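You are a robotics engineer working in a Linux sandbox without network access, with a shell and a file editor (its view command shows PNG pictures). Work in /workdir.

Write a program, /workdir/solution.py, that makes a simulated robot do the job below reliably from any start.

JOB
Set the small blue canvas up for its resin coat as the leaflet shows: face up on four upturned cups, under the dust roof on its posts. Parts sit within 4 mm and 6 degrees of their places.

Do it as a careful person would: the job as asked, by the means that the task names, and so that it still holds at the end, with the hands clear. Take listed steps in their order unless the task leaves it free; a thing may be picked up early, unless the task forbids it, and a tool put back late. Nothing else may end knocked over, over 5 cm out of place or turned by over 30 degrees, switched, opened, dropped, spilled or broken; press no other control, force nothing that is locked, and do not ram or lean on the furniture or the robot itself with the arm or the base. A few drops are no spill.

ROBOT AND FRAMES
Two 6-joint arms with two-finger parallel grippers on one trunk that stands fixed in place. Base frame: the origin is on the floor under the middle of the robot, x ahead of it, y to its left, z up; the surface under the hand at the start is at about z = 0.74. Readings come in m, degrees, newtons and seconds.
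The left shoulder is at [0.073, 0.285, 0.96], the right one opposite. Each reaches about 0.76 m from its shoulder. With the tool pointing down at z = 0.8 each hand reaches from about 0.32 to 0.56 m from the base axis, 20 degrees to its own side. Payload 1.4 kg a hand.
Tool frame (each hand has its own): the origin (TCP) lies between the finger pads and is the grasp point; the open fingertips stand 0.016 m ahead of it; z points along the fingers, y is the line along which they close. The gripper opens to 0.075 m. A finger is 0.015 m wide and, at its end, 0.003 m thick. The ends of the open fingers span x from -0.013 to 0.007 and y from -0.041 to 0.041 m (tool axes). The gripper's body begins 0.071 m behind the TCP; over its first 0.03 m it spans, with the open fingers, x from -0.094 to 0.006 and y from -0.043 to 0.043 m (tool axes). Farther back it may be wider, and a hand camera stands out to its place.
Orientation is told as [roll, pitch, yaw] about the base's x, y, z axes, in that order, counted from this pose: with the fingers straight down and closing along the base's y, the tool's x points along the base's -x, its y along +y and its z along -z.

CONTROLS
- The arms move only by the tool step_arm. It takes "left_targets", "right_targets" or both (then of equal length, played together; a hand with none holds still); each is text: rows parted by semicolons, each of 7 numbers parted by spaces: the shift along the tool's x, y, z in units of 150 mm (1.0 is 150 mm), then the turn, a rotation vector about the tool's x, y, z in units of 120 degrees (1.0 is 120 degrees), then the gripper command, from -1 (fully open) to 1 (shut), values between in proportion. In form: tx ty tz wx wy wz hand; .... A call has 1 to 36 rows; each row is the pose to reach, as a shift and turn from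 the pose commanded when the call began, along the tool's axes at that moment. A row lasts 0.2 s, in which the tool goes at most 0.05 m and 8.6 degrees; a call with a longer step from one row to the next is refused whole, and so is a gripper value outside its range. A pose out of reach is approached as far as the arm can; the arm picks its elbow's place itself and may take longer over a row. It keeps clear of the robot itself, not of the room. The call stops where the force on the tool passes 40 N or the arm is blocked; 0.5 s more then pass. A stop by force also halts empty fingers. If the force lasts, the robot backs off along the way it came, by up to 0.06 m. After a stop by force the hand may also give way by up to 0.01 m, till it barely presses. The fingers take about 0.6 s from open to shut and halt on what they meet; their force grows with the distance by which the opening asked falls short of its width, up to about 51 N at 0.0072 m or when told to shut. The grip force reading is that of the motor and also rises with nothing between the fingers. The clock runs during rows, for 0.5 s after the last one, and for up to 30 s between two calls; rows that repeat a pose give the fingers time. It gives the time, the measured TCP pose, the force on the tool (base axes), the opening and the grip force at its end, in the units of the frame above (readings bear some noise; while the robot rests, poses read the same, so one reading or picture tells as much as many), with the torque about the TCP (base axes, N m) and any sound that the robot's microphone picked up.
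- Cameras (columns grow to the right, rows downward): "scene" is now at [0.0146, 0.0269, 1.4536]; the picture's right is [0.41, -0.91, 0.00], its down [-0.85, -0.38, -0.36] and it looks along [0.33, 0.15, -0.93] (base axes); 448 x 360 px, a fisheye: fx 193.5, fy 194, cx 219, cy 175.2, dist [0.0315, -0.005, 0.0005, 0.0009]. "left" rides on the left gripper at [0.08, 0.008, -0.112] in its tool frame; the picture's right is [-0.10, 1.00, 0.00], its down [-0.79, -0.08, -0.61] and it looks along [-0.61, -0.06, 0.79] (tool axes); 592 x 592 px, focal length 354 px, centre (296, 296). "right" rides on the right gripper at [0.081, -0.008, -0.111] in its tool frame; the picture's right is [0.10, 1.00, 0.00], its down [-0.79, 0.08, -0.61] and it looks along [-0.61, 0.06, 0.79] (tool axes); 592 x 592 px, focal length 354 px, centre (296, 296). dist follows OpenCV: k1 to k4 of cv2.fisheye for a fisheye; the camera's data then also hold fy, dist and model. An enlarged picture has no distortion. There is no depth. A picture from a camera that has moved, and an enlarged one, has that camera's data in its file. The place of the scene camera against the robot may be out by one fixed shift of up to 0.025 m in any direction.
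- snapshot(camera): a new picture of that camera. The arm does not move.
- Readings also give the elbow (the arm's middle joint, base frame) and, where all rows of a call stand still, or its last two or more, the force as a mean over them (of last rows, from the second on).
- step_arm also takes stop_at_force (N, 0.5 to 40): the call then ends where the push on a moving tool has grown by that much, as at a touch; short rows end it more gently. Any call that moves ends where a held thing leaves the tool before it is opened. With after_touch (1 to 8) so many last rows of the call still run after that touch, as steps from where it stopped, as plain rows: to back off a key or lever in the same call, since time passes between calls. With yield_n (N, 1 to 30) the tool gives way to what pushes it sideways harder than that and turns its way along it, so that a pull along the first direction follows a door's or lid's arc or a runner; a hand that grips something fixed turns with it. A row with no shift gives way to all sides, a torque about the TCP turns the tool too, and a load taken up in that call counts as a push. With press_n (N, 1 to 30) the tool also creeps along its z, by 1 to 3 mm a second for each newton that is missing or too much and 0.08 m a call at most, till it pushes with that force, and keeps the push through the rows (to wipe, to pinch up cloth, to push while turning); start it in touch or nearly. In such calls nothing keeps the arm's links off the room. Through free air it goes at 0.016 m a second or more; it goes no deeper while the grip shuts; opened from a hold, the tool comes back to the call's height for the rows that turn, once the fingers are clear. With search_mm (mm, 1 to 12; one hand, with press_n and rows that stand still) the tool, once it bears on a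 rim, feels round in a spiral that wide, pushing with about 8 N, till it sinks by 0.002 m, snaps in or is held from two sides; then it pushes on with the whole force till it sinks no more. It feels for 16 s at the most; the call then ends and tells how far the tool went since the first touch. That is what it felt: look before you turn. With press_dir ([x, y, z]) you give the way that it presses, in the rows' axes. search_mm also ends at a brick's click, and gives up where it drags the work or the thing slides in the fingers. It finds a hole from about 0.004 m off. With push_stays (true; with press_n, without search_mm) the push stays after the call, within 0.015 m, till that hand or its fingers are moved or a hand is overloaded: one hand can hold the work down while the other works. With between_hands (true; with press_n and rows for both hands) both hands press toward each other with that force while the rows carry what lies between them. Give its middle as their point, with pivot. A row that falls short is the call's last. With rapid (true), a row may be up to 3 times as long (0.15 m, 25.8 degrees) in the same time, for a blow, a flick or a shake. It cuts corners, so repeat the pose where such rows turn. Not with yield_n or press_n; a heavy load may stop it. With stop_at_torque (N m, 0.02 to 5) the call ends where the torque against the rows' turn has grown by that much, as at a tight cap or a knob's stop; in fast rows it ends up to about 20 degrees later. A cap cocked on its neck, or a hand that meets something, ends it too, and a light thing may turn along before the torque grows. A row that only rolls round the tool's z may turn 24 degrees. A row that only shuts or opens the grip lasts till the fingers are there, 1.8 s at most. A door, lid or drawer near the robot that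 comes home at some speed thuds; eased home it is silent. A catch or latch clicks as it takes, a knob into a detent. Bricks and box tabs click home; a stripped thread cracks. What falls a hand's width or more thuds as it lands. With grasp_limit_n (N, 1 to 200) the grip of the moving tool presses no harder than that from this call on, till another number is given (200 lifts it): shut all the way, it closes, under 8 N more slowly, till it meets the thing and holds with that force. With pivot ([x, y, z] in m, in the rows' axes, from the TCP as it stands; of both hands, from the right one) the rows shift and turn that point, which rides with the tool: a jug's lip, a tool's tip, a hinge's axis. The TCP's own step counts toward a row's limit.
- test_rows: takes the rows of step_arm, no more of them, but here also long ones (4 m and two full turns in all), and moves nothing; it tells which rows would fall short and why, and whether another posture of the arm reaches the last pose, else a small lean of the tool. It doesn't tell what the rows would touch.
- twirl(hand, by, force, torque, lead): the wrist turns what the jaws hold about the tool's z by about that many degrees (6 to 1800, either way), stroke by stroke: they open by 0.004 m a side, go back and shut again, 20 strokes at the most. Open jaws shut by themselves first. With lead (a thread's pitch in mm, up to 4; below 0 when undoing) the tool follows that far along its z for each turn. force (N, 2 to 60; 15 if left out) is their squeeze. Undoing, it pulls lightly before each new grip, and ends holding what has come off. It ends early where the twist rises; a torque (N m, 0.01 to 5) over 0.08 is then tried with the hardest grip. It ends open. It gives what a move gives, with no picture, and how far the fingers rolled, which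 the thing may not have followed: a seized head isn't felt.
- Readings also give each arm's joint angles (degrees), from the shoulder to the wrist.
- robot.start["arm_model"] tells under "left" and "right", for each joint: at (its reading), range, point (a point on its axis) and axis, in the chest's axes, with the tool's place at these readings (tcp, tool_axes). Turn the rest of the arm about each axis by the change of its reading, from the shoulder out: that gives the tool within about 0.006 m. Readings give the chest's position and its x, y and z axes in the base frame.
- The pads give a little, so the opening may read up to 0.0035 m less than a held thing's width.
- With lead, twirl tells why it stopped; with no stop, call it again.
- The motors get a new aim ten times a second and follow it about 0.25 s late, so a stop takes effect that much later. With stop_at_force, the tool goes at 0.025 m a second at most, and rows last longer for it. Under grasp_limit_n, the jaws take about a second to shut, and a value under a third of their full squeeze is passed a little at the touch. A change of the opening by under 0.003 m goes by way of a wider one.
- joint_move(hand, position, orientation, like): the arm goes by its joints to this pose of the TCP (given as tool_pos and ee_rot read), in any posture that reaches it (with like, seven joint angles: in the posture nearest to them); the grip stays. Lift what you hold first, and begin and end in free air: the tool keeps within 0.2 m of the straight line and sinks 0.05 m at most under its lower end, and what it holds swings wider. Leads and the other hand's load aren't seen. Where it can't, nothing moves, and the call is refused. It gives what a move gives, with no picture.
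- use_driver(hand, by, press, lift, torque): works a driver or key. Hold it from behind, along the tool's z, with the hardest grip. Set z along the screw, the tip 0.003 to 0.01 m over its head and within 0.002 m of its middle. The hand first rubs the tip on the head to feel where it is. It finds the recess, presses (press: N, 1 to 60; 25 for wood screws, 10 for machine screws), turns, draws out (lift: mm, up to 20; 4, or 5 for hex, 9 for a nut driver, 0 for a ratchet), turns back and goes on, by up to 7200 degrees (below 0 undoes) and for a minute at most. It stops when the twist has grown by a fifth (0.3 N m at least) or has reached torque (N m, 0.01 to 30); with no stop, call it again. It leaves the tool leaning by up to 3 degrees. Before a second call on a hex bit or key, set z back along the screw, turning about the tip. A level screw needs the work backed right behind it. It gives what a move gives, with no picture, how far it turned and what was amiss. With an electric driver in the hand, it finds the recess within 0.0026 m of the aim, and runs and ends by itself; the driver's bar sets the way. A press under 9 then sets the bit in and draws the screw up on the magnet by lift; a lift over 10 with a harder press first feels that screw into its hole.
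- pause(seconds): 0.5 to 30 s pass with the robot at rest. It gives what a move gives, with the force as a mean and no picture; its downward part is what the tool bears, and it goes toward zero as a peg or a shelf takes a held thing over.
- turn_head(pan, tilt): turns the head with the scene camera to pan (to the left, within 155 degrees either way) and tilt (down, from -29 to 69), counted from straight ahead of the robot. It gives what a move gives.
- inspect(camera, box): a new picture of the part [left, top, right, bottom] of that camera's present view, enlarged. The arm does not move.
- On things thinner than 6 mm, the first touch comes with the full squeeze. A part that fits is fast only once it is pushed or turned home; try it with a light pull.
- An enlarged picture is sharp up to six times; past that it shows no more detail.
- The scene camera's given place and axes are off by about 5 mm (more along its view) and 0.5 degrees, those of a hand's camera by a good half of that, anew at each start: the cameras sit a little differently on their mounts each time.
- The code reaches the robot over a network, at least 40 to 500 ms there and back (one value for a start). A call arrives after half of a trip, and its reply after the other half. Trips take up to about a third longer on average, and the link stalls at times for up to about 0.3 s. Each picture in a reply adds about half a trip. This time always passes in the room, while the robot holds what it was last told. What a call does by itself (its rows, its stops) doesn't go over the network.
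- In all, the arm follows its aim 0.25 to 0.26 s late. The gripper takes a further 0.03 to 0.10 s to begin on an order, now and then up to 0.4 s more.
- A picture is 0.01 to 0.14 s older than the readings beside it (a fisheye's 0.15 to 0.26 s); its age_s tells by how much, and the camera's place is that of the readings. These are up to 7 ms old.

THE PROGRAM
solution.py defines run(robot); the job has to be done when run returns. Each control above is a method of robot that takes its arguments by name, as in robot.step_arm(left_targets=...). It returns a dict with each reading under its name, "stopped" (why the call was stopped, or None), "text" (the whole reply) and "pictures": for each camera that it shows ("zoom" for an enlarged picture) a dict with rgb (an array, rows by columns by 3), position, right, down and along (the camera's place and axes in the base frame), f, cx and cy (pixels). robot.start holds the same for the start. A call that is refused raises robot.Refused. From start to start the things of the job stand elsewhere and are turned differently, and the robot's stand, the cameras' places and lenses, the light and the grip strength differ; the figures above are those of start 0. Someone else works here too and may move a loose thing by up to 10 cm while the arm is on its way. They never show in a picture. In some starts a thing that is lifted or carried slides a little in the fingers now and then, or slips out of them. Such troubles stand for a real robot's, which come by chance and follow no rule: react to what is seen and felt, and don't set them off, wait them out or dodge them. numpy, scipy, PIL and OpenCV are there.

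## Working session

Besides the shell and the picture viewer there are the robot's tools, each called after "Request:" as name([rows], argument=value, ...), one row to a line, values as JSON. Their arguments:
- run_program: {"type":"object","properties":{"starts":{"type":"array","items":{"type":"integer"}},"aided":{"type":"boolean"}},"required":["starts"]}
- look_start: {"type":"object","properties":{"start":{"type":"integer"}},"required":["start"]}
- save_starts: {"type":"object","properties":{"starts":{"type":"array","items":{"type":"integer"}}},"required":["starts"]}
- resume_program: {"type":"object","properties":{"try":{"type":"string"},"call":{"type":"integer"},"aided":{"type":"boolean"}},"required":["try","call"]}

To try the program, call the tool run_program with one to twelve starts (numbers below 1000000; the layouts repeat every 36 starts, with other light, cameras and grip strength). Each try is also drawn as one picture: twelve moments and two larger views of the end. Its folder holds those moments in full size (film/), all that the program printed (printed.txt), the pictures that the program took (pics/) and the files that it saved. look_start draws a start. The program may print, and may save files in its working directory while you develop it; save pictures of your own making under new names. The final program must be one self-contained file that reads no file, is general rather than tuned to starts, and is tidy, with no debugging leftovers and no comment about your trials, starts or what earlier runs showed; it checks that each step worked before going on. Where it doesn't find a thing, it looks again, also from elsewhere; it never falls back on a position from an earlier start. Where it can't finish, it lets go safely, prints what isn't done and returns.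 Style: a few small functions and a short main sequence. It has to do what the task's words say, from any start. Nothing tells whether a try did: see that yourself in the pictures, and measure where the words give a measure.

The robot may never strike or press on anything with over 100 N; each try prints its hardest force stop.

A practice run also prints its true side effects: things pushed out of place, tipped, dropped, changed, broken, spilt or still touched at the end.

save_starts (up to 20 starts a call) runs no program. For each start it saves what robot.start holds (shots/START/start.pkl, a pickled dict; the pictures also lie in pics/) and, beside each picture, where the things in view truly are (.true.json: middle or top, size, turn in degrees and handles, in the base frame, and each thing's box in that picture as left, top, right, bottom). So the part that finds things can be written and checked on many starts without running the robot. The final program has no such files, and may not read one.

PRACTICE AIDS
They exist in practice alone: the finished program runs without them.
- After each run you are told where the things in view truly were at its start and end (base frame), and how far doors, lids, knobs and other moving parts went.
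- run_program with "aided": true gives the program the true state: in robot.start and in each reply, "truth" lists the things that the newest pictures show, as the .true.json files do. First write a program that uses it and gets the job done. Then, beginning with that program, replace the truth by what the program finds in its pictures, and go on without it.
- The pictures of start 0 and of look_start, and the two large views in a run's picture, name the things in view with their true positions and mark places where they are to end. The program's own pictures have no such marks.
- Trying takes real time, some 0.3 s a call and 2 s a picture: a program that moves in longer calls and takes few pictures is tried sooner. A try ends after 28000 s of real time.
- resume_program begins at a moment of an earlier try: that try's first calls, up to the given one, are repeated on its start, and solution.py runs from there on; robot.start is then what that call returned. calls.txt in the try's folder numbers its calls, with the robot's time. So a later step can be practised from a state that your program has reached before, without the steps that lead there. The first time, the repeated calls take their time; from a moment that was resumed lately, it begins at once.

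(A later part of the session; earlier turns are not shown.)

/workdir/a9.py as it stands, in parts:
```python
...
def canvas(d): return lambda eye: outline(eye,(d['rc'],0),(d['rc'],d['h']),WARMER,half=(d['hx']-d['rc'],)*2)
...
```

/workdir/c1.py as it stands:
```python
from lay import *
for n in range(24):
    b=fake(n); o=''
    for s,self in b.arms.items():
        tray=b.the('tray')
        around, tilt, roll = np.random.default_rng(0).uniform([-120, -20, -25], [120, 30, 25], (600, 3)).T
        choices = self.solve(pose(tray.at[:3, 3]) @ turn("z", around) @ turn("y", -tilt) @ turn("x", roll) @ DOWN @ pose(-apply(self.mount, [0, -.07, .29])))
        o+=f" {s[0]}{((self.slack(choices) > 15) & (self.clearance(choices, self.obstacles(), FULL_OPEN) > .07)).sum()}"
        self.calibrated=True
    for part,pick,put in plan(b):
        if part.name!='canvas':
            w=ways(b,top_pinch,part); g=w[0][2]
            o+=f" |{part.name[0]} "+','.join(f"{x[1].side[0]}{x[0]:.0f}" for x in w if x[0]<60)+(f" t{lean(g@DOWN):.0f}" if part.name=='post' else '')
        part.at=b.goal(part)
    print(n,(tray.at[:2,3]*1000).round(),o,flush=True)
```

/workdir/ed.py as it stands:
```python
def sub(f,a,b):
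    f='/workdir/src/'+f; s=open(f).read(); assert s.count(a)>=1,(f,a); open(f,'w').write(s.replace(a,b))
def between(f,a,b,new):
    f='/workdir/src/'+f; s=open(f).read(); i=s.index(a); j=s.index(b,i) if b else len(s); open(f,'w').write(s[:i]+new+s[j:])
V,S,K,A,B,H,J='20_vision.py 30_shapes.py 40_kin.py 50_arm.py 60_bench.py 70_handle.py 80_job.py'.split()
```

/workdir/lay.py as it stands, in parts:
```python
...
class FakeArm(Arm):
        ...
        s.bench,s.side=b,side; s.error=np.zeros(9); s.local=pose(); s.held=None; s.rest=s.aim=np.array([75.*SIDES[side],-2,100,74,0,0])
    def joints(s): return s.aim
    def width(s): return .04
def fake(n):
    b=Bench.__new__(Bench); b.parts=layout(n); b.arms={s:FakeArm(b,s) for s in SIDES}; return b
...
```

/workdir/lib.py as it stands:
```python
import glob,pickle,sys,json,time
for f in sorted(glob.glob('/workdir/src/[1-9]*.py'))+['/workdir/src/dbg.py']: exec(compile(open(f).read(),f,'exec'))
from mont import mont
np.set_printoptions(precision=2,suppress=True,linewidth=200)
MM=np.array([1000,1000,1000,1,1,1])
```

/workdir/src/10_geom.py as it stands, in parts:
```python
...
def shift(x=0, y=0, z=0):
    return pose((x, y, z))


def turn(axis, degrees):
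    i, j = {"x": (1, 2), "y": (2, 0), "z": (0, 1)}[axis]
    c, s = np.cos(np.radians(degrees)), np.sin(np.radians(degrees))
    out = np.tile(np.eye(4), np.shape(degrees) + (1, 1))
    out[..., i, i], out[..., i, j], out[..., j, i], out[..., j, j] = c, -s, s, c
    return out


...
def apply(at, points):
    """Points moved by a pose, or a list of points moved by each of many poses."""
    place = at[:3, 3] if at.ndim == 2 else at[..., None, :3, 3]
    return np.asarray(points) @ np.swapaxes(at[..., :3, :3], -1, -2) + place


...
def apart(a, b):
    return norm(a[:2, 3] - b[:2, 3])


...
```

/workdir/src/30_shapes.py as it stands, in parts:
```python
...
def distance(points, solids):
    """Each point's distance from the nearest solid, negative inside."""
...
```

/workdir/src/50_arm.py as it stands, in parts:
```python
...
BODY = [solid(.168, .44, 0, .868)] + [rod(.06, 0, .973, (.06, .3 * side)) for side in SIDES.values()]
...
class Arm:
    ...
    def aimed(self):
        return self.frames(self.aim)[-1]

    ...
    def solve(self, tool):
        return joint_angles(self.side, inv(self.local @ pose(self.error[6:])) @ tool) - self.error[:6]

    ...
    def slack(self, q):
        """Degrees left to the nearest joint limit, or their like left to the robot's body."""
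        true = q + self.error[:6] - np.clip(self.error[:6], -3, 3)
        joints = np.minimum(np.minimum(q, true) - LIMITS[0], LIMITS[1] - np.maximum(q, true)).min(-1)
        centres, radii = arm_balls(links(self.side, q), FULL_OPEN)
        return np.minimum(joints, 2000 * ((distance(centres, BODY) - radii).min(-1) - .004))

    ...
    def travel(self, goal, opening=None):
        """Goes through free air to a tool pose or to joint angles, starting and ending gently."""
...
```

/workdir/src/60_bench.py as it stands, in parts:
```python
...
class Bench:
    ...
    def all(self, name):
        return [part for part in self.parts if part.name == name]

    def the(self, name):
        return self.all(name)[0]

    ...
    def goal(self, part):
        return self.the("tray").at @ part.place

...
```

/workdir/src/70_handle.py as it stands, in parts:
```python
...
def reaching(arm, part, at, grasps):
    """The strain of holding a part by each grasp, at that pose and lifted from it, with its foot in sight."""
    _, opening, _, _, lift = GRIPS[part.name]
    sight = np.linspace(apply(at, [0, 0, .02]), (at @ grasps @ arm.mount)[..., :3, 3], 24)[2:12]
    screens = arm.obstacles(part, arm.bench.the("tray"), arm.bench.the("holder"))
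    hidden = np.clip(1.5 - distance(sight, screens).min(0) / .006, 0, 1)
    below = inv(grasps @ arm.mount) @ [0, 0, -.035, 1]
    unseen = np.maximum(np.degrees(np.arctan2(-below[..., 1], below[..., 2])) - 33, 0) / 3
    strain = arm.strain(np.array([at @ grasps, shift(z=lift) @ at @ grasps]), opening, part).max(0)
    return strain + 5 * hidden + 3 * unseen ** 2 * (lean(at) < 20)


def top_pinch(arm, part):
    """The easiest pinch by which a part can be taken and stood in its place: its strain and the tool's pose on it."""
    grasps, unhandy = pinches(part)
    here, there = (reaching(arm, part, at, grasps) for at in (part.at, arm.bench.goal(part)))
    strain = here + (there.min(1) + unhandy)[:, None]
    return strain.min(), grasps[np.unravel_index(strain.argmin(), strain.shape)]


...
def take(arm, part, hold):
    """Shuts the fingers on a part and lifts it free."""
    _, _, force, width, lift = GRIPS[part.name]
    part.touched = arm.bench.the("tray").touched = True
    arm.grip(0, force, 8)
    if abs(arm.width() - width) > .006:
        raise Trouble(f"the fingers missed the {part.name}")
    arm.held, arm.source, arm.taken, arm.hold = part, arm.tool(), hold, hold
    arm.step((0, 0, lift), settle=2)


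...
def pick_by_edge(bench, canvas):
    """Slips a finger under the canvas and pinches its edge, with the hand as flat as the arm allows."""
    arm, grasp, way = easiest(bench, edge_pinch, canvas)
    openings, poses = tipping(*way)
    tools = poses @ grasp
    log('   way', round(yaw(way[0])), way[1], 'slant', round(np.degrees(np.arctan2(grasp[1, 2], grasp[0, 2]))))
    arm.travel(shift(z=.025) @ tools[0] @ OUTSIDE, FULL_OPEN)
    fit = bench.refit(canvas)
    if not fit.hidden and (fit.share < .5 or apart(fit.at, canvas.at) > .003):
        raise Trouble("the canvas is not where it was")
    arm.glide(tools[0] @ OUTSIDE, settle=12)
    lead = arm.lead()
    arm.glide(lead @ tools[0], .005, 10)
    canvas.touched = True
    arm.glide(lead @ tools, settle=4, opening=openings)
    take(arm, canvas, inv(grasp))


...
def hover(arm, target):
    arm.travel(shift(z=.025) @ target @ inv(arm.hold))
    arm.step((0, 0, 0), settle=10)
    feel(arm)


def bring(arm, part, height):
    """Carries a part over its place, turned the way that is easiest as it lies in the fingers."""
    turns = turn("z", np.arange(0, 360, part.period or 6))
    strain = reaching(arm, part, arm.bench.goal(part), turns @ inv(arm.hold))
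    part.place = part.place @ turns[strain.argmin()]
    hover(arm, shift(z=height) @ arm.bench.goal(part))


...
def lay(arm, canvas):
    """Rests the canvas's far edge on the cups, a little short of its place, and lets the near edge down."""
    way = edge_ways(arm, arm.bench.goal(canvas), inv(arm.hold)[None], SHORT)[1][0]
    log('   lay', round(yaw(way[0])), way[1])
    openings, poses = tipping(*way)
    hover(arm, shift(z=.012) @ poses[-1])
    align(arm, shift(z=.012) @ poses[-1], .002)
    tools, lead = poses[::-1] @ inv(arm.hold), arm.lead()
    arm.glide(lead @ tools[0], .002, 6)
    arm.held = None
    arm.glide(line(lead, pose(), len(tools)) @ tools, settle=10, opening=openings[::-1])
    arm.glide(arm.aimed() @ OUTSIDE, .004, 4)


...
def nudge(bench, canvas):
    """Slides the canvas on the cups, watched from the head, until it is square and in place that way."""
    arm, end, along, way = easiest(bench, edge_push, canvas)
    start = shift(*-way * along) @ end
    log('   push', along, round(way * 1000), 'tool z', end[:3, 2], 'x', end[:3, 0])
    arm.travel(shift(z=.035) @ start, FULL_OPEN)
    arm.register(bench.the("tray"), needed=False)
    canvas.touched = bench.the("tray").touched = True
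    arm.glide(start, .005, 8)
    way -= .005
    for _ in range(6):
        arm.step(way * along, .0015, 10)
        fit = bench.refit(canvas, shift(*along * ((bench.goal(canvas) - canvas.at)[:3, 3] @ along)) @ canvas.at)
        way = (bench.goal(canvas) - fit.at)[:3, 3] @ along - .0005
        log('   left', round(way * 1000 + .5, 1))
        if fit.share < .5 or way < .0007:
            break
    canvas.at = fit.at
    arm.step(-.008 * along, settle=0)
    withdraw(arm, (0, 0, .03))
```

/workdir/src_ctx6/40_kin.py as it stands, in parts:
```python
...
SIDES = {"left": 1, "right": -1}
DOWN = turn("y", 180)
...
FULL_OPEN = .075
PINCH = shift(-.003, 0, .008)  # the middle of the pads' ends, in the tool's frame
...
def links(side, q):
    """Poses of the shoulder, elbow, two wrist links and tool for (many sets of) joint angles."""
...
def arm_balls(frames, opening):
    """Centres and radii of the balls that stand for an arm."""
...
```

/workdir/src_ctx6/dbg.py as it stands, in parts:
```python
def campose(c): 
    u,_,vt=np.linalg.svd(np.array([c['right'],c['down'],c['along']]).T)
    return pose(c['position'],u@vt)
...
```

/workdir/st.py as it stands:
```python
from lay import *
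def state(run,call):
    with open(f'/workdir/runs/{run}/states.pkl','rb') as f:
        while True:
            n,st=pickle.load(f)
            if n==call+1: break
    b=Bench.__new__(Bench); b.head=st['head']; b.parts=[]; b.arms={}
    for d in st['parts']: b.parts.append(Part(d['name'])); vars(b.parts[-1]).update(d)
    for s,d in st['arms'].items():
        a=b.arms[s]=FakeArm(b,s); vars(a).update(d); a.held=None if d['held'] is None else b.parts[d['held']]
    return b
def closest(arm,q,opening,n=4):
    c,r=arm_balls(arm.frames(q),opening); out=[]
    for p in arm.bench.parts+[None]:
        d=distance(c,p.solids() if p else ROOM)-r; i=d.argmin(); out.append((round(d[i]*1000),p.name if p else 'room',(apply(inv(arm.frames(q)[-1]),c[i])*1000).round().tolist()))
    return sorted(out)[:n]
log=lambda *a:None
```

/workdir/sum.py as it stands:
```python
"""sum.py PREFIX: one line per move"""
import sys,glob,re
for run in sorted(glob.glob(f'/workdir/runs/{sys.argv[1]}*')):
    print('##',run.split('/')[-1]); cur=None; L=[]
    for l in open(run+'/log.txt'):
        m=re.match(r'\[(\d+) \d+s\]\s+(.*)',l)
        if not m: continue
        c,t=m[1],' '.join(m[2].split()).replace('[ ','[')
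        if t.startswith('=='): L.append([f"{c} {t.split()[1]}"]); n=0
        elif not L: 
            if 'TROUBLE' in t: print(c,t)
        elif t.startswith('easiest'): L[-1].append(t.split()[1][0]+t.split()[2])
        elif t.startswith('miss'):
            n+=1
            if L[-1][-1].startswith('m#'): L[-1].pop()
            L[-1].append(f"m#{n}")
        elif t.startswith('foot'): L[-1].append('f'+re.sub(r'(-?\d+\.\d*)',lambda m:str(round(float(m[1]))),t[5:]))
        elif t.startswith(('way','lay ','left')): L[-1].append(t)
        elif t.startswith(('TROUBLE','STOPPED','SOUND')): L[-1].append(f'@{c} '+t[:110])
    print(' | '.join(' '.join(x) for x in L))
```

```bash
cd /workdir && cat b8.py | head -12; python3 - <<'E'
s=open('/workdir/lay.py').read()
s=s.replace("    def joints(s): return s.aim","""        k=-SIDES[side]; s.mount=campose(dict(position=[.08,-.008*k,-.112],right=[.1*k,1,0],down=[-.79,.08*k,-.61],along=[-.61,.06*k,.79])); s.calibrated=True
    def joints(s): return s.aim""")
open('/workdir/lay.py','w').write(s)
E
timeout 560 python3 c1.py
```

```text
from lay import *
slants = np.arange(-40, 41, 5)[:, None]
grasps = (shift(.012 - CANVAS_HALF, 0, CANVAS_THICK / 2) @ turn("z", slants) @ turn("y", 90)
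              @ turn("z", np.array([90, -90])) @ inv(PINCH)).reshape(-1, 4, 4)
def one(n):
    b=fake(n); tray=b.the('tray'); cv=b.the('canvas'); cv.place=shift(z=.049)
    b.parts=[p for p in b.parts if p.name!='cup']+[Part('cup',tray.at@shift(*c,FLOOR)) for c in PADS]
    out=f'{n:2d}'
    for arm in b.arms.values():
        h,w=edge_ways(arm,cv.at,grasps); t,w2=edge_ways(arm,b.goal(cv),grasps,SHORT)
        c=h+t+np.repeat(slants / 25, 2) ** 2; i=c.argmin()
        out+=f' | {arm.side[0]} {c[i]:5.0f} sl {np.repeat(slants,2)[i]:3d} f{i%2}'
0 [410.   6.]  l191 r193 |c r2 |c r1,l2 |c r1,l4 |c r1,l14 |p r6 t40 |p r2 t20 |p r2 t20 |p r2 t20 |r l1,r5
1 [ 519. -250.]  l0 r204 |c r1 |c r1 |c r1,l4 |c r1 |p r3 t35 |p r3 t35 |p r3 t35 |p r4 t35 |r r2,l36
2 [429.  34.]  l209 r170 |c r2,l2 |c r1,l1 |c r1,l11 |c r1,l3 |p r12 t40 |p r3 t30 |p r2 t25 |p r2 t25 |r l1,r12
3 [504. -33.]  l144 r159 |c r2,l4 |c r2 |c r1,l1 |c r1,l3 |p r12 t45 |p r3 t35 |p r3 t30 |p r3 t35 |r l3,r12
4 [406.  50.]  l215 r158 |c r3 |c l2,r2 |c r1,l3 |c r1,l5 |p r12,l24 t40 |p r3,l39 t30 |p r2,l59 t20 |p r2 t5 |r l1,r8
5 [485. -47.]  l144 r189 |c r2 |c r1,l7 |c r1,l3 |c r1,l57 |p r11 t40 |p r2 t25 |p r3 t30 |p r3 t35 |r l3,r4
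6 [507. -16.]  l150 r153 |c r12 |c r2,l3 |c r1,l4 |c r1 |p r19 t45 |p r3 t35 |p r3 t30 |p r3 t30 |r l2,r25
7 [430.  93.]  l224 r128 |c r3,l3 |c l1,r2 |c r2,l59 |c r1,l3 |p r34 t50 |p r3 t35 |p r3 t30 |p r2 t25 |r l1,r59
8 [ 473. -119.]  l109 r222 |c r9 |c r1 |c r1,l5 |c r1 |p r4 t35 |p r3 t30 |p r3 t35 |p r5 t40 |r l3,r3
9 [416.  63.]  l218 r156 |c l2,r2 |c r1,l3 |c l1,r1 |c r1,l6 |p r16 t40 |p r3 t30 |p r2 t25 |p r2 t25 |r l1,r42
10 [484. -26.]  l157 r184 |c r2,l8 |c r2,l14 |c r1,l1 |c r1 |p r9 t40 |p r3 t35 |p r2 t25 |p r3 t30 |r l2,r9
11 [468. -35.]  l159 r183 |c r10 |c r1,l5 |c r1 |c r1,l3 |p r11 t40 |p r2 t25 |p r2 t25 |p r3 t35 |r l2,r6
12 [409. -43.]  l174 r217 |c r1,l5 |c r1,l2 |c r1 |c r1,l4 |p r4 t35 |p r2 t15 |p r2 t15 |p r2 t15 |r l2,r4
13 [398.  61.]  l217 r160 |c l2,r2 |c r1,l3 |c l1,r1 |c r1,l6 |p r12 t40 |p r3 t30 |p r2 t20 |p r2 t20 |r l1,r42Traceback (most recent call last):
  File "/workdir/c1.py", line 12, in <module>
    w=ways(b,top_pinch,part); g=w[0][2]
  File "/workdir/src/70_handle.py", line 15, in ways
    options = [(strain, arm, *how) for arm in bench.arms.values() if arm.calibrated for strain, *how in [way(arm, part)]]
                                                                                                         ~~~^^^^^^^^^^^
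  File "/workdir/src/70_handle.py", line 59, in top_pinch
    here, there = (reaching(arm, part, at, grasps) for at in (part.at, arm.bench.goal(part)))
    ^^^^^^^^^^^
  File "/workdir/src/70_handle.py", line 59, in <genexpr>
    here, there = (reaching(arm, part, at, grasps) for at in (part.at, arm.bench.goal(part)))
                   ~~~~~~~~^^^^^^^^^^^^^^^^^^^^^^^
  File "/workdir/src/70_handle.py", line 48, in reaching
    screens = arm.obstacles(part, arm.bench.the("tray"), arm.bench.the("holder"))
                                                         ~~~~~~~~~~~~~^^^^^^^^^^
  File "/workdir/src/60_bench.py", line 34, in the
    return self.all(name)[0]
           ~~~~~~~~~~~~~~^^^
IndexError: list index out of range
```

```bash
cd /workdir && cat > c2.py <<'E'
from lay import *
a=fake(0).arms['right']
for h in (.063,.075,.087,.099):
    o=f'{h} '
    for t in range(25,65,5):
        g=shift(z=h) @ turn("y", -t) @ DOWN @ inv(PINCH); c=inv(g@a.mount)
        an=lambda p:np.degrees(np.arctan2(-apply(c,p)[1],apply(c,p)[2]))
        o+=f"| t{t} {an([0,0,0]):.0f} {an([-.012,0,-.007]):.0f} {an([0,0,-.035]):.0f} "
    print(o)
print((g@a.mount)[:3,3])
E
python3 c2.py; grep -h "easiest\|align/glide" runs/036_start4/log.txt runs/036_start57/log.txt | cut -c1-130 | sed -n '1,3p;20,22p'
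```

```text
0.063 | t25 20 24 26 | t30 21 25 28 | t35 22 27 30 | t40 23 28 32 | t45 24 29 33 | t50 25 30 35 | t55 26 30 37 | t60 27 31 38 
0.075 | t25 22 26 28 | t30 24 28 30 | t35 25 29 32 | t40 26 31 34 | t45 28 32 36 | t50 29 33 38 | t55 30 34 40 | t60 31 35 41 
0.087 | t25 24 28 30 | t30 26 30 32 | t35 28 32 34 | t40 29 33 36 | t45 31 35 38 | t50 32 36 40 | t55 33 38 43 | t60 35 39 45 
0.099 | t25 26 30 31 | t30 28 32 34 | t35 30 34 36 | t40 32 36 38 | t45 34 38 41 | t50 35 39 43 | t55 37 41 45 | t60 38 43 47 
[-0.15 -0.01  0.09]
[43 110s]    easiest left 6.2
[55 151s]  align/glide l n22 [490.9 128.3 850.4] lag [-0.8 -0.5 -1.6] q [-20  26 131 -36   4  -2] w 10.8 g 53.2 F [1.4, -1.1, -1.8
[58 157s]  align/glide l n17 [489.8 130.6 849.9] lag [-0.8  0.5 -1.3] q [-20  26 132 -36   4  -2] w 10.8 g 53.0 F [-1.0, -0.2, -1.
[33 73s]    easiest right 4.2
[45 110s]  align/glide r n22 [422.2 124.8 847.5] lag [-0.4 -1.4 -4.9] q [ 54  52  63  30 -23 -31] w 10.9 g 50.2 F [-2.1, -3.7, -1.
[48 115s]  align/glide r n17 [421.5 124.8 852.4] lag [-0.3 -2.  -1.4] q [ 54  51  64  30 -23 -31] w 10.9 g 49.7 F [-1.6, -2.7, -0.
```

```bash
cd /workdir && python3 - <<'E'
import sys; sys.path.insert(0,'/workdir')
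from ed import *
sub(H,'[0, 0, -.035, 1]','[0, 0, -.026, 1]')
sub(H,'- 33, 0) / 3','- 35, 0) / 2')
sub(H,'''    arm.travel(shift(z=.025) @ target @ inv(arm.hold))''','''    arm.travel(target @ inv(arm.hold))''')
sub(H,'hover(arm, shift(z=height) @ arm.bench.goal(part))','hover(arm, shift(z=height + .018) @ arm.bench.goal(part))')
sub(H,'hover(arm, shift(z=.012) @ poses[-1])','hover(arm, shift(z=.037) @ poses[-1])')
sub(H,'''    part.touched = arm.bench.the("tray").touched = True
''','')
sub(H,'''    canvas.touched = True
''','')
sub(H,'''    canvas.touched = bench.the("tray").touched = True
''','')
E
sed -i 's/    b=fake(n); o=/    b=fake(n)\n    if not b.all("holder"): continue\n    o=/; s/part.name!=.canvas./part.name=="post"/' c1.py; timeout 560 python3 c1.py; ./build.sh src/dev.py
```

```text
0 [410.   6.]  l191 r193 |p r5 t45 |p r2 t20 |p r2 t20 |p r2 t20
1 [ 519. -250.]  l0 r204 |p r3 t35 |p r3 t35 |p r3 t35 |p r4 t40
2 [429.  34.]  l209 r170 |p r7,l59 t45 |p r3 t30 |p r2 t25 |p r2 t25
3 [504. -33.]  l144 r159 |p r6 t45 |p r3 t35 |p r3 t30 |p r3 t35
4 [406.  50.]  l215 r158 |p r9,l9 t45 |p r3,l18 t30 |p r2,l35 t20 |p r2 t5
5 [485. -47.]  l144 r189 |p r6 t45 |p r2 t25 |p r3 t30 |p r3 t35
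6 [507. -16.]  l150 r153 |p r12 t50 |p r3 t35 |p r3 t30 |p r3 t30
7 [430.  93.]  l224 r128 |p r20 t50 |p r3 t40 |p r3 t30 |p r2 t25
8 [ 473. -119.]  l109 r222 |p r4 t40 |p r3 t30 |p r3 t35 |p r4 t45
9 [416.  63.]  l218 r156 |p r11 t45 |p r3 t30 |p r2 t25 |p r2 t25
10 [484. -26.]  l157 r184 |p r6 t45 |p r3 t35 |p r2 t25 |p r3 t30
11 [468. -35.]  l159 r183 |p r7 t45 |p r2 t25 |p r2 t25 |p r3 t35
12 [409. -43.]  l174 r217 |p r4 t40 |p r2 t15 |p r2 t15 |p r2 t15
13 [398.  61.]  l217 r160 |p r8,l54 t45 |p r3 t30 |p r2 t20 |p r2 t20
15 [452.  55.]  l204 r150 |p r14,l57 t45 |p r3 t35 |p r3 t30 |p r2 t20
16 [ 492. -290.]  l0 r216 |p r3 t30 |p r3 t35 |p r4 t40 |p r5 t45
17 [369.  59.]  l224 r158 |p r6,l32 t45 |p r3,l58 t30 |p r2 t15 |p r2 t15
18 [401.  61.]  l217 r159 |p r8 t45 |p r3 t30 |p r2 t25 |p r2 t25
19 [ 486. -105.]  l95 r187 |p r4 t45 |p r2 t25 |p r3 t30 |p r4 t40
20 [454. -35.]  l172 r204 |p r5 t45 |p r2 t25 |p r2 t20 |p r2 t25
21 [364.  26.]  l194 r175 |p r4,l32 t45 |p r2,l58 t20 |p r2 t15 |p r2 t10
```

Request:
run_program(starts=[43,42,45,16,37,40], aided=true)

```text
start 43: the program ran to its end; ended at 448 s after 305 calls; force stops 0; side effects: none; picture: runs/037_start43/film.png
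truly, at the start (base frame, m): drip tray middle [0.43, 0.093, 0.753], turned -91.0 degrees; riser cup middle [0.281, -0.153, 0.762], turned -103.0 degrees; riser cup middle [0.315, -0.379, 0.762], turned -173.0 degrees; riser cup middle [0.273, -0.262, 0.762], turned -160.0 degrees; riser cup middle [0.348, -0.247, 0.762], turned -179.0 degrees; small blue canvas middle [0.486, -0.157, 0.784], turned -76.0 degrees; roof post middle [0.448, -0.337, 0.804], turned -76.0 degrees; roof post middle [0.491, -0.326, 0.804], turned -76.0 degrees; roof post middle [0.534, -0.315, 0.804], turned -76.0 degrees; roof post middle [0.576, -0.304, 0.804], turned -76.0 degrees; dust roof middle [0.425, 0.351, 0.766], turned -175.0 degrees; yellow t-shirt middle [0.443, -0.581, 0.766], its own corners (two of the hem, then the upper outer ends) [[0.461, -0.589, 0.741], [0.427, -0.531, 0.741], [0.405, -0.494, 0.745], [0.509, -0.654, 0.741]], the middle of its top edge [0.442, -0.466, 0.741], 24% lying open; canvas block middle [0.486, -0.157, 0.757], turned -76.0 degrees; post holder middle [0.512, -0.321, 0.753], turned -76.0 degrees; coating leaflet middle [0.697, 0.068, 0.873], turned -89.0 degrees
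truly, at the end (base frame, m): drip tray middle [0.43, 0.093, 0.753], turned -92.0 degrees; riser cup middle [0.281, -0.153, 0.762], turned -103.0 degrees; riser cup middle [0.315, -0.379, 0.762], turned -173.0 degrees; riser cup middle [0.273, -0.262, 0.762], turned -160.0 degrees; small blue canvas middle [0.486, -0.157, 0.784], turned -76.0 degrees; roof post middle [0.448, -0.337, 0.804], turned -76.0 degrees; roof post middle [0.491, -0.326, 0.804], turned -76.0 degrees; roof post middle [0.534, -0.315, 0.804], turned -76.0 degrees; dust roof middle [0.425, 0.351, 0.766], turned -175.0 degrees; yellow t-shirt middle [0.443, -0.581, 0.766], its own corners (two of the hem, then the upper outer ends) [[0.461, -0.589, 0.741], [0.427, -0.531, 0.741], [0.405, -0.494, 0.745], [0.509, -0.654, 0.741]], the middle of its top edge [0.442, -0.466, 0.741], 24% lying open; red tape gun middle [0.445, 0.589, 0.769], turned 10.0 degrees
truly, parts that move: brown carton back bottom flap turns from 90 (shut) to 0 (open) degrees: 0 at the start, 0 to 0 on the way, 0 at the end; brown carton right bottom flap turns from 90 (shut) to 0 (open) degrees: -0 at the start, -0 to -0 on the way, -0 at the end
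Trouble: the right arm cannot reach there
Trouble: the right arm cannot reach there
Trouble: the right arm cannot reach there
Trouble: the right arm cannot reach there
Trouble: the right arm cannot reach there
Trouble: the right arm cannot reach there
Trouble: the right arm cannot reach there
Trouble: the right arm cannot reach there
Trouble: the right arm cannot reach there
Trouble: the right arm cannot reach there
Trouble: the right arm cannot reach there
Trouble: the right arm cannot reach there
Trouble: the right arm cannot reach there
Trouble: the right arm cannot reach there
Trouble: the right arm cannot reach there
Not in place: cup, cup, cup, canvas, post, post, post, post, roof

start 42: the program ran to its end; ended at 885 s after 453 calls; force stops 0; side effects: none; picture: runs/037_start42/film.png
truly, at the start (base frame, m): drip tray middle [0.507, -0.016, 0.753], turned 90.0 degrees; riser cup middle [0.343, -0.385, 0.762], turned 150.0 degrees; riser cup middle [0.356, -0.273, 0.762], turned -87.0 degrees; riser cup middle [0.688, -0.302, 0.762], turned 52.0 degrees; riser cup middle [0.335, -0.151, 0.762], turned -80.0 degrees; small blue canvas middle [0.556, -0.245, 0.784], turned -90.0 degrees; roof post middle [0.47, -0.367, 0.804], turned -95.0 degrees; roof post middle [0.514, -0.372, 0.804], turned -95.0 degrees; roof post middle [0.558, -0.376, 0.804], turned -95.0 degrees; roof post middle [0.601, -0.38, 0.804], turned -95.0 degrees; dust roof middle [0.478, 0.296, 0.766], turned -82.0 degrees; yellow t-shirt middle [0.493, -0.631, 0.766], its own corners (two of the hem, then the upper outer ends) [[0.511, -0.639, 0.741], [0.477, -0.581, 0.741], [0.455, -0.544, 0.745], [0.559, -0.704, 0.741]], the middle of its top edge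 [0.492, -0.516, 0.741], 24% lying open; post holder middle [0.536, -0.374, 0.753], turned -95.0 degrees; coating leaflet middle [0.737, 0.085, 0.873], turned -91.0 degrees; canvas block middle [0.556, -0.245, 0.757], turned -90.0 degrees
truly, at the end (base frame, m): drip tray middle [0.503, -0.019, 0.753], turned 91.0 degrees; riser cup middle [0.453, 0.031, 0.766], turned -149.0 degrees; riser cup middle [0.455, -0.071, 0.766], turned -61.0 degrees; small blue canvas middle [0.503, -0.018, 0.798], turned -89.0 degrees; roof post middle [0.421, -0.365, 0.763], turned -97.0 degrees; roof post middle [0.514, -0.371, 0.804], turned -95.0 degrees; roof post middle [0.558, -0.376, 0.804], turned -95.0 degrees; dust roof middle [0.478, 0.296, 0.766], turned -82.0 degrees; yellow t-shirt middle [0.493, -0.631, 0.766], its own corners (two of the hem, then the upper outer ends) [[0.511, -0.639, 0.741], [0.477, -0.581, 0.741], [0.455, -0.544, 0.745], [0.559, -0.704, 0.741]], the middle of its top edge [0.492, -0.516, 0.741], 24% lying open; brown carton back bottom flap middle [0.372, 0.815, 0.751], turned to 0.0 degrees (shut 90.0, open 0.0)
truly, parts that move: brown carton back bottom flap turns from 90 (shut) to 0 (open) degrees: 0 at the start, 0 to 0 on the way, 0 at the end; brown carton right bottom flap turns from 90 (shut) to 0 (open) degrees: -0 at the start, -0 to -0 on the way, -0 at the end
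Trouble: a post does not enter its socket
Trouble: a post does not enter its socket
Trouble: a post does not enter its socket
Trouble: a post does not enter its socket
Trouble: a post does not enter its socket
Trouble: a post does not enter its socket
Trouble: a post does not enter its socket
Trouble: a post does not enter its socket
Trouble: a post does not enter its socket
Trouble: a post does not enter its socket
Trouble: the right arm stopped: out of reach
Not in place: post, post, post, post, roof

start 45: the program ran to its end; ended at 753 s after 301 calls; force stops 0; side effects: none; picture: runs/037_start45/film.png
truly, at the start (base frame, m): drip tray middle [0.416, 0.063, 0.753], turned -88.0 degrees; riser cup middle [0.276, -0.121, 0.762], turned 163.0 degrees; riser cup middle [0.35, -0.241, 0.762], turned 80.0 degrees; riser cup middle [0.324, -0.33, 0.762], turned 13.0 degrees; riser cup middle [0.351, -0.155, 0.762], turned 178.0 degrees; small blue canvas middle [0.492, -0.204, 0.784], turned -88.0 degrees; roof post middle [0.442, -0.34, 0.804], turned -85.0 degrees; roof post middle [0.485, -0.336, 0.804], turned -85.0 degrees; roof post middle [0.529, -0.332, 0.804], turned -85.0 degrees; roof post middle [0.573, -0.328, 0.804], turned -85.0 degrees; dust roof middle [0.436, 0.33, 0.766], turned -90.0 degrees; yellow t-shirt middle [0.443, -0.581, 0.766], its own corners (two of the hem, then the upper outer ends) [[0.461, -0.589, 0.741], [0.427, -0.531, 0.741], [0.405, -0.494, 0.745], [0.509, -0.654, 0.741]], the middle of its top edge [0.442, -0.466, 0.741], 24% lying open; coating leaflet middle [0.661, 0.128, 0.873], turned -92.0 degrees; canvas block middle [0.492, -0.204, 0.757], turned -88.0 degrees; post holder middle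 [0.507, -0.334, 0.753], turned -85.0 degrees
truly, at the end (base frame, m): drip tray middle [0.416, 0.063, 0.753], turned -88.0 degrees; riser cup middle [0.366, 0.111, 0.766], turned 125.0 degrees; riser cup middle [0.368, 0.011, 0.766], turned 67.0 degrees; riser cup middle [0.464, 0.114, 0.766], turned -150.0 degrees; small blue canvas middle [0.415, 0.063, 0.798], turned -178.0 degrees; roof post middle [0.438, -0.336, 0.804], turned -82.0 degrees; roof post middle [0.483, -0.334, 0.804], turned -86.0 degrees; roof post middle [0.527, -0.331, 0.804], turned -86.0 degrees; roof post middle [0.571, -0.327, 0.804], turned -86.0 degrees; dust roof middle [0.436, 0.33, 0.766], turned -90.0 degrees; yellow t-shirt middle [0.443, -0.581, 0.766], its own corners (two of the hem, then the upper outer ends) [[0.461, -0.589, 0.741], [0.427, -0.531, 0.741], [0.405, -0.494, 0.745], [0.509, -0.654, 0.741]], the middle of its top edge [0.442, -0.466, 0.741], 24% lying open; red tape gun middle [0.445, 0.589, 0.769], turned 10.0 degrees
truly, parts that move: brown carton back bottom flap turns from 90 (shut) to 0 (open) degrees: 0 at the start, 0 to 0 on the way, 0 at the end; brown carton right bottom flap turns from 90 (shut) to 0 (open) degrees: -0 at the start, -0 to -0 on the way, -0 at the end
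Trouble: the tray is not where it was
Trouble: the tray is not where it was
Trouble: the tray is not where it was
Trouble: the tray is not where it was
Trouble: the tray is not where it was
Trouble: the tray is not where it was
Trouble: the tray is not where it was
Trouble: a post does not enter its socket
Trouble: the tray is not where it was
Trouble: the tray is not where it was
Not in place: post, post, post, post, roof

start 16: the program ran to its end; ended at 748 s after 400 calls; force stops 0; side effects: none; picture: runs/037_start16/film.png
truly, at the start (base frame, m): drip tray middle [0.492, -0.29, 0.753], turned -92.0 degrees; riser cup middle [0.329, -0.199, 0.762], turned 176.0 degrees; riser cup middle [0.363, -0.479, 0.762], turned 98.0 degrees; riser cup middle [0.36, -0.638, 0.762], turned -93.0 degrees; riser cup middle [0.332, -0.323, 0.762], turned 100.0 degrees; small blue canvas middle [0.526, -0.54, 0.784], turned -101.0 degrees; roof post middle [0.433, -0.681, 0.804], turned -86.0 degrees; roof post middle [0.476, -0.678, 0.804], turned -86.0 degrees; roof post middle [0.52, -0.675, 0.804], turned -86.0 degrees; roof post middle [0.564, -0.671, 0.804], turned -86.0 degrees; dust roof middle [0.464, -0.014, 0.766], turned 168.0 degrees; red tape gun middle [0.495, 0.239, 0.769], turned 10.0 degrees; canvas block middle [0.526, -0.54, 0.757], turned -101.0 degrees
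truly, at the end (base frame, m): drip tray middle [0.491, -0.289, 0.753], turned -92.0 degrees; riser cup middle [0.442, -0.237, 0.766], turned 169.0 degrees; riser cup middle [0.541, -0.241, 0.766], turned -33.0 degrees; riser cup middle [0.438, -0.338, 0.766], turned 98.0 degrees; small blue canvas middle [0.492, -0.288, 0.798], turned -90.0 degrees; roof post middle [0.579, -0.188, 0.804], turned -44.0 degrees; roof post middle [0.572, -0.398, 0.804], turned -52.0 degrees; roof post middle [0.41, -0.181, 0.804], turned -41.0 degrees; roof post middle [0.402, -0.391, 0.804], turned -64.0 degrees; dust roof middle [0.491, -0.291, 0.87], turned 88.0 degrees; brown carton back bottom flap middle [0.372, 0.515, 0.751], turned to 0.0 degrees (shut 90.0, open 0.0); brown carton front bottom flap middle [0.372, 0.665, 0.742], turned to 0.0 degrees (shut 90.0, open 0.0); brown carton left bottom flap middle [0.376, 0.7, 0.748], turned to 0.0 degrees (shut 90.0, open 0.0); brown carton back wall middle [0.461, 0.515, 0.751], turned to 178.0 degrees (shut 90.0, open 0.0)
truly, parts that move: brown carton back bottom flap turns from 90 (shut) to 0 (open) degrees: 0 at the start, 0 to 0 on the way, 0 at the end; brown carton front bottom flap turns from 90 (shut) to 0 (open) degrees: 0 at the start, 0 to 0 on the way, 0 at the end; brown carton left bottom flap turns from 90 (shut) to 0 (open) degrees: 0 at the start, 0 to 0 on the way, 0 at the end; brown carton back wall turns from 90 (shut) to 0 (open) degrees: 178 at the start, 178 to 178 on the way, 178 at the end; brown carton right bottom flap turns from 90 (shut) to 0 (open) degrees: -0 at the start, -0 to -0 on the way, -0 at the end; brown carton right wall turns from 90 (shut) to 0 (open) degrees: 2 at the start, 2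 to 2 on the way, 2 at the end
Trouble: a post does not enter its socket
Trouble: a post does not enter its socket
Trouble: a post does not enter its socket
The canvas lies on its cups under the roof.

start 37: the program ran to its end; ended at 749 s after 376 calls; force stops 0; side effects: none; picture: runs/037_start37/film.png
truly, at the start (base frame, m): drip tray middle [0.519, -0.25, 0.753], turned 91.0 degrees; riser cup middle [0.356, -0.571, 0.762], turned 128.0 degrees; riser cup middle [0.339, -0.41, 0.762], turned 28.0 degrees; riser cup middle [0.352, -0.171, 0.762], turned -71.0 degrees; riser cup middle [0.428, -0.472, 0.762], turned 14.0 degrees; small blue canvas middle [0.578, -0.454, 0.784], turned -96.0 degrees; roof post middle [0.445, -0.592, 0.804], turned -87.0 degrees; roof post middle [0.489, -0.589, 0.804], turned -87.0 degrees; roof post middle [0.533, -0.587, 0.804], turned -87.0 degrees; roof post middle [0.577, -0.584, 0.804], turned -87.0 degrees; dust roof middle [0.46, 0.043, 0.766], turned -173.0 degrees; post holder middle [0.511, -0.588, 0.753], turned -87.0 degrees; yellow t-shirt middle [0.493, -0.831, 0.766], its own corners (two of the hem, then the upper outer ends) [[0.511, -0.839, 0.741], [0.477, -0.781, 0.741], [0.455, -0.744, 0.745], [0.559, -0.904, 0.741]], the middle of its top edge [0.492, -0.716, 0.741], 24% lying open
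truly, at the end (base frame, m): drip tray middle [0.518, -0.25, 0.753], turned 91.0 degrees; riser cup middle [0.568, -0.198, 0.766], turned 179.0 degrees; riser cup middle [0.47, -0.301, 0.766], turned 46.0 degrees; riser cup middle [0.469, -0.2, 0.766], turned -82.0 degrees; small blue canvas middle [0.517, -0.249, 0.798], turned -88.0 degrees; roof post middle [0.602, -0.144, 0.804], turned -32.0 degrees; roof post middle [0.605, -0.354, 0.804], turned -55.0 degrees; roof post middle [0.432, -0.147, 0.804], turned -45.0 degrees; roof post middle [0.436, -0.357, 0.804], turned -68.0 degrees; dust roof middle [0.517, -0.252, 0.87], turned 91.0 degrees; brown carton back bottom flap middle [0.372, 0.615, 0.751], turned to 0.0 degrees (shut 90.0, open 0.0); brown carton front bottom flap middle [0.372, 0.765, 0.742], turned to 0.0 degrees (shut 90.0, open 0.0); brown carton back wall middle [0.461, 0.615, 0.751], turned to 178.0 degrees (shut 90.0, open 0.0); brown carton left bottom flap middle [0.376, 0.8, 0.748], turned to 0.0 degrees (shut 90.0, open 0.0)
truly, parts that move: brown carton back bottom flap turns from 90 (shut) to 0 (open) degrees: 0 at the start, 0 to 0 on the way, 0 at the end; brown carton front bottom flap turns from 90 (shut) to 0 (open) degrees: 0 at the start, 0 to 0 on the way, 0 at the end; brown carton back wall turns from 90 (shut) to 0 (open) degrees: 178 at the start, 178 to 178 on the way, 178 at the end; brown carton left bottom flap turns from 90 (shut) to 0 (open) degrees: 0 at the start, 0 to 0 on the way, 0 at the end; brown carton right bottom flap turns from 90 (shut) to 0 (open) degrees: -0 at the start, -0 to -0 on the way, -0 at the end; brown carton right wall turns from 90 (shut) to 0 (open) degrees: 2 at the start, 2 to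 2 on the way, 2 at the end
The canvas lies on its cups under the roof.

start 40: the program ran to its end; ended at 1237 s after 606 calls; force stops 0; side effects: none; picture: runs/037_start40/film.png
truly, at the start (base frame, m): drip tray middle [0.406, 0.05, 0.753], turned -93.0 degrees; riser cup middle [0.237, -0.159, 0.762], turned 74.0 degrees; riser cup middle [0.276, -0.261, 0.762], turned -90.0 degrees; riser cup middle [0.268, -0.337, 0.762], turned 74.0 degrees; riser cup middle [0.654, -0.334, 0.762], turned -93.0 degrees; small blue canvas middle [0.427, -0.193, 0.784], turned -94.0 degrees; roof post middle [0.343, -0.317, 0.804], turned -89.0 degrees; roof post middle [0.387, -0.316, 0.804], turned -89.0 degrees; roof post middle [0.431, -0.315, 0.804], turned -89.0 degrees; roof post middle [0.475, -0.314, 0.804], turned -89.0 degrees; dust roof middle [0.375, 0.324, 0.766], turned -13.0 degrees; post holder middle [0.409, -0.316, 0.753], turned -89.0 degrees; coating leaflet middle [0.64, 0.082, 0.873], turned -87.0 degrees; yellow t-shirt middle [0.393, -0.581, 0.766], its own corners (two of the hem, then the upper outer ends) [[0.411, -0.589, 0.741], [0.377, -0.531, 0.741], [0.355, -0.494, 0.745], [0.459, -0.654, 0.741]], the middle of its top edge [0.392, -0.466, 0.741], 24% lying open
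truly, at the end (base frame, m): drip tray middle [0.408, 0.048, 0.753], turned -93.0 degrees; small blue canvas middle [0.408, 0.049, 0.798], turned -93.0 degrees; roof post middle [0.212, -0.318, 0.746], turned 101.0 degrees; roof post middle [0.499, 0.148, 0.804], turned -65.0 degrees; roof post middle [0.378, -0.311, 0.804], turned -109.0 degrees; roof post middle [0.429, -0.314, 0.804], turned -78.0 degrees; dust roof middle [0.375, 0.324, 0.766], turned -13.0 degrees; yellow t-shirt middle [0.393, -0.581, 0.766], its own corners (two of the hem, then the upper outer ends) [[0.411, -0.589, 0.741], [0.377, -0.531, 0.741], [0.355, -0.494, 0.745], [0.459, -0.654, 0.741]], the middle of its top edge [0.392, -0.466, 0.741], 24% lying open; red tape gun middle [0.395, 0.589, 0.769], turned 10.0 degrees; post holder middle [0.36, -0.304, 0.753], turned -94.0 degrees; brown carton back bottom flap middle [0.273, 0.865, 0.751], turned to 0.0 degrees (shut 90.0, open 0.0)
truly, parts that move: brown carton back bottom flap turns from 90 (shut) to 0 (open) degrees: 0 at the start, 0 to 0 on the way, 0 at the end; brown carton right wall turns from 90 (shut) to 0 (open) degrees: 2 at the start, 2 to 2 on the way, 2 at the end; brown carton right bottom flap turns from 90 (shut) to 0 (open) degrees: -0 at the start, -0 to -0 on the way, -0 at the end
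Trouble: the cup is not where it was
Trouble: the right arm cannot reach there
Trouble: the right arm cannot reach there
Trouble: a post does not enter its socket
Trouble: a post does not enter its socket
Trouble: the post is not where it was
Trouble: the right arm stopped: out of reach
Trouble: the right arm stopped: out of reach
Trouble: the right arm stopped: out of reach
Trouble: the right arm stopped: out of reach
Trouble: the right arm stopped: out of reach
Trouble: the right arm stopped: out of reach
Trouble: the right arm stopped: out of reach
Trouble: the right arm stopped: out of reach
Trouble: the right arm stopped: out of reach
Not in place: post, post, post, roof
```

```bash
cd /workdir && python3 sum.py 037
```

```text
## 037_start16
33 cup r1.0 m#1 | 59 cup r0.9 m#1 | 85 cup r0.7 m#1 | 111 cup r0.7 m#1 | 137 canvas r14.1 way -10 10 slant 20 lay -2 26 m#1 | 163 canvas r2.2 left 1.4 left 0.6 | 181 post r2.7 m#2 f[0 0 -6] f[0 0 -21] | 214 post r3.0 m#1 f[4 -3 0 ] @231 TROUBLE a post does not enter its socket | 233 post m#1 f[0 0 -3] @243 TROUBLE a post does not enter its socket | 258 post m#1 f[0 0 -2 ] @268 TROUBLE a post does not enter its socket | 270 post m#2 f[0 0 -8] f[1 0 -22] | 298 post r3.5 m#1 f[0 0 -7] f[1 0 -22] | 330 post r4.2 m#3 f[0 0 -10] f[1 0 -21] | 368 roof r1.3 m#3
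## 037_start37
33 cup r1.4 m#2 | 62 cup r1.4 m#1 | 88 cup r0.7 m#3 | 120 cup r0.7 m#1 | 146 canvas r10.5 way -6 10 slant 15 lay 1 24 m#2 | 175 canvas r0.0 left 3.2 left 1.9 | 193 post r3.3 m#1 f[0 0 -8] f[0 0 -22] | 229 post r3.0 m#2 f[0 0 -7] f[1 0 -21] | 266 post r3.0 m#6 f[0 0 -6] f[1 0 -22] | 311 post r3.7 m#3 f[0 0 -7] f[1 0 -22] | 347 roof r1.8 m#2
## 037_start40
43 cup r2.6 @47 TROUBLE the cup is not where it was | 65 cup r3.0 m#1 | 119 cup l1.2 m#1 | 163 cup r1.3 m#1 | 195 cup r0.8 m#1 | 227 canvas l16.5 way -95 26 slant 30 lay -93 10 m#1 | 259 canvas l0.8 left 5.4 left 0.8 | 283 post r7.6 @285 TROUBLE the right arm cannot reach there | 297 post r7.6 @299 TROUBLE the right arm cannot reach there | 317 post r7.6 m#1 f[0 -2 0] @334 TROUBLE a post does not enter its socket | 336 post m#2 f[5 2 3] @349 TROUBLE a post does not enter its socket | 364 post m#1 f[0 0 -8] f[0 0 -21] | 393 post r24.4 @395 TROUBLE the post is not where it was | 417 post @418 TROUBLE the right arm stopped: out of reach | 438 post @439 TROUBLE the right arm stopped: out of reach | 459 post @460 TROUBLE the right arm stopped: out of reach | 480 post @481 TROUBLE the right arm stopped: out of reach | 501 post @502 TROUBLE the right arm stopped: out of reach | 522 post @523 TROUBLE the right arm stopped: out of reach | 543 post @544 TROUBLE the right arm stopped: out of reach | 564 post @565 TROUBLE the right arm stopped: out of reach | 585 post @586 TROUBLE the right arm stopped: out of reach
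## 037_start42
43 cup r9.9 m#1 | 69 cup r1.7 m#1 | 95 cup r1.3 m#1 | 121 cup r0.8 m#2 | 150 canvas l8.0 way 0 8 slant -5 lay 0 16 m#1 | 176 canvas l0.3 left 3.8 left 2.5 left 0.6 | 196 post r10.2 m#3 f[-1 -1 -1] @219 TROUBLE a post does not enter its socket | 221 post m#1 f[-1 0 0] @231 TROUBLE a post does not enter its socket | 240 post m#2 f[0 -2 -1] @253 TROUBLE a post does not enter its socket | 255 post m#6 f[8 0 1] @280 TROUBLE a post does not enter its socket | 289 post m#7 f[2 2 6] @317 TROUBLE a post does not enter its socket | 319 post m#2 f[4 0 1] @332 TROUBLE a post does not enter its socket | 341 post m#4 f[-1 0 -1] @360 TROUBLE a post does not enter its socket | 362 post m#3 f[3 0 2] @378 TROUBLE a post does not enter its socket | 387 post m#5 f[2 -1 2] @409 TROUBLE a post does not enter its socket | 411 post m#7 f[2 0 0] @439 TROUBLE a post does not enter its socket @451 TROUBLE the right arm stopped: out of reach
## 037_start43
43 cup r3.1 @45 TROUBLE the right arm cannot reach there | 56 cup r3.1 @58 TROUBLE the right arm cannot reach there | 71 cup r3.1 @73 TROUBLE the right arm cannot reach there | 86 cup r3.1 @88 TROUBLE the right arm cannot reach there | 101 cup r3.1 @103 TROUBLE the right arm cannot reach there | 114 cup r3.1 m#2 | 145 cup r1.8 @147 TROUBLE the right arm cannot reach there | 161 cup r1.8 @163 TROUBLE the right arm cannot reach there | 177 cup r1.8 @179 TROUBLE the right arm cannot reach there | 193 cup r1.8 @195 TROUBLE the right arm cannot reach there | 209 cup r1.8 @211 TROUBLE the right arm cannot reach there | 225 cup r1.8 @227 TROUBLE the right arm cannot reach there | 241 cup r1.8 @243 TROUBLE the right arm cannot reach there | 255 cup r1.8 @257 TROUBLE the right arm cannot reach there | 273 cup r1.8 @275 TROUBLE the right arm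 cannot reach there | 289 cup r1.8 @291 TROUBLE the right arm cannot reach there
## 037_start45
43 cup l1.7 m#1 | 69 cup r1.4 m#1 | 95 cup l1.2 m#1 | 121 cup r0.8 m#1 | 147 canvas l7.8 way 2 10 slant -5 lay -88 16 m#1 | 173 canvas l0.9 left 4.6 left -0.1 | 191 post r11.4 @201 TROUBLE the tray is not where it was | 203 post @206 TROUBLE the tray is not where it was | 215 post @218 TROUBLE the tray is not where it was | 220 post @223 TROUBLE the tray is not where it was | 232 post @235 TROUBLE the tray is not where it was | 237 post @240 TROUBLE the tray is not where it was | 249 post @255 TROUBLE the tray is not where it was | 257 post m#2 f[4 2 1 ] @270 TROUBLE a post does not enter its socket | 279 post @282 TROUBLE the tray is not where it was | 284 post @287 TROUBLE the tray is not where it was
```

```bash
cd /workdir && awk -F'[][ ]' '$2>=43 && $2<=46' runs/037_start43/log.txt | cut -c1-190; awk -F'[][ ]' '$2>=145 && $2<=148' runs/037_start43/log.txt | cut -c1-190; grep learn runs/037_start43/log.txt | sed -n '4p;8p'; cat > c3.py <<'E'
from st import *
for run,call,nm in [('037_start43',44,'cup'),('037_start43',146,'cup'),('037_start40',284,'post')]:
    b=state(run,call); a=b.arms['right']; t=a.aimed()
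    p=min(b.all(nm),key=lambda p:apart(p.at,t@shift(z=.07)))
    s,g=top_pinch(a,p)
    for d in (-.07,-.03,0):
        q=a.solve(p.at@g@shift(z=d)); c,r=arm_balls(links(a.side,q),FULL_OPEN)
        print(run,d,q.round(),a.slack(q).round(1),[(1000*(distance(c,[s])-r).min()).round(1) for s in BODY], c[(distance(c,BODY)-r).argmin()].round(3))
E
python3 c3.py
```

```text
[43 90s]   fit24 calibrate/refit tray sh 0.92 n 498 [450.1  86.8 740. ] yaw 88.8 lean 0.0 d [0. 0. 0.] T [430, 93, 753] -91.0 0 E [0. 0. 0.]
[43 90s] == cup [ 369.6 -254.   740. ] yaw -0.0 lean 0.0 -> [501.1 135.8 744. ] yaw 88.8 lean 0.0
[43 90s]    easiest right 3.1
[44 96s]  pinch/travel r n14 [ 320.3 -237.2  832.4] lag [0.6 0.6 1.6] q [ 29 -14 157   5 -25 -38] w 70.0 g 0.1 F [-0.3, -1.5, 2.7]
[45 96s]   fit25 pinch/register cup sh 1.00 n 54 [ 366.8 -257.   737.7] yaw -0.1 lean 0.3 d [-2.7 -3.  -2.3] T [348, -247, 762] -179.0 0 E [-1.2 -3.7 -1.8]
[45 96s] TROUBLE the right arm cannot reach there
[145 238s]   fit79 relocate/refit cup sh 1.00 n 32 [502.4 135.9 744. ] yaw 10.7 lean 0.0 d [0.4 0.1 0. ] T [482, 142, 766] -171.0 0 E [-0.5 -0.1  0.5]
[145 238s] == cup [ 337.2 -385.8  740. ] yaw -0.0 lean 0.0 -> [402.1 138.1 744. ] yaw 88.7 lean 0.0
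[145 238s]    easiest right 1.8
[146 248s]  pinch/travel r n11 [ 307.7 -359.3  842.5] lag [ 1.4 -1.3  3.5] q [ -8 -17 153  16 -14 -29] w 70.2 g 0.1 F [1.4, 0.5, 2.0]
[147 248s]   fit80 pinch/register cup sh 0.93 n 56 [ 332.  -392.5  738.2] yaw -0.1 lean 0.6 d [-5.2 -6.6 -1.8] T [315, -379, 762] -173.0 0 E [-3.8 -7.3 -1.3]
[147 248s] TROUBLE the right arm cannot reach there
[31 59s]   learn left err [ 0.5 -0.2 -0.2 -4.  -1.3  0.8  2.4 -5.3  0.7]
[41 84s]   learn right err [ 0.3  0.2  0.4  2.1 -2.4 -1.8 29.  -5.9 -1.6]
037_start43 -0.07 [ 29. -14. 158.   4. -26. -38.] -47.5 [np.float64(-19.7), np.float64(410.7), np.float64(48.0)] [ 0.16 -0.18  0.87]
037_start43 -0.03 [ 24.  -1. 158. -12. -23. -33.] -24.6 [np.float64(-8.3), np.float64(424.8), np.float64(51.0)] [ 0.18 -0.19  0.84]
037_start43 0 [ 20.   9. 157. -22. -21. -30.] 13.3 [np.float64(10.7), np.float64(436.0), np.float64(49.8)] [ 0.2  -0.2   0.82]
037_start43 -0.07 [ -7. -17. 154.  15. -14. -30.] 17.2 [np.float64(14.3), np.float64(492.2), np.float64(43.1)] [ 0.18 -0.26  0.9 ]
037_start43 -0.03 [-10.  -5. 155.   1. -13. -27.] 2.0 [np.float64(5.0), np.float64(509.3), np.float64(50.6)] [ 0.2  -0.28  0.87]
037_start43 0 [-12.   5. 155.  -9. -12. -25.] 15.9 [np.float64(16.4), np.float64(517.6), np.float64(50.7)] [ 0.21 -0.29  0.84]
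037_start40 -0.07 [ 27. -23. 153.  23. -37. -54.] 13.3 [np.float64(10.6), np.float64(406.9), np.float64(42.8)] [ 0.17 -0.18  0.9 ]
037_start40 -0.03 [ 20. -15. 156.   6. -33. -45.] -2.7 [np.float64(2.7), np.float64(430.3), np.float64(47.6)] [ 0.19 -0.2   0.87]
037_start40 0 [ 15.  -7. 158.  -6. -31. -40.] 13.4 [np.float64(20.0), np.float64(448.1), np.float64(50.3)] [ 0.21 -0.21  0.85]
```

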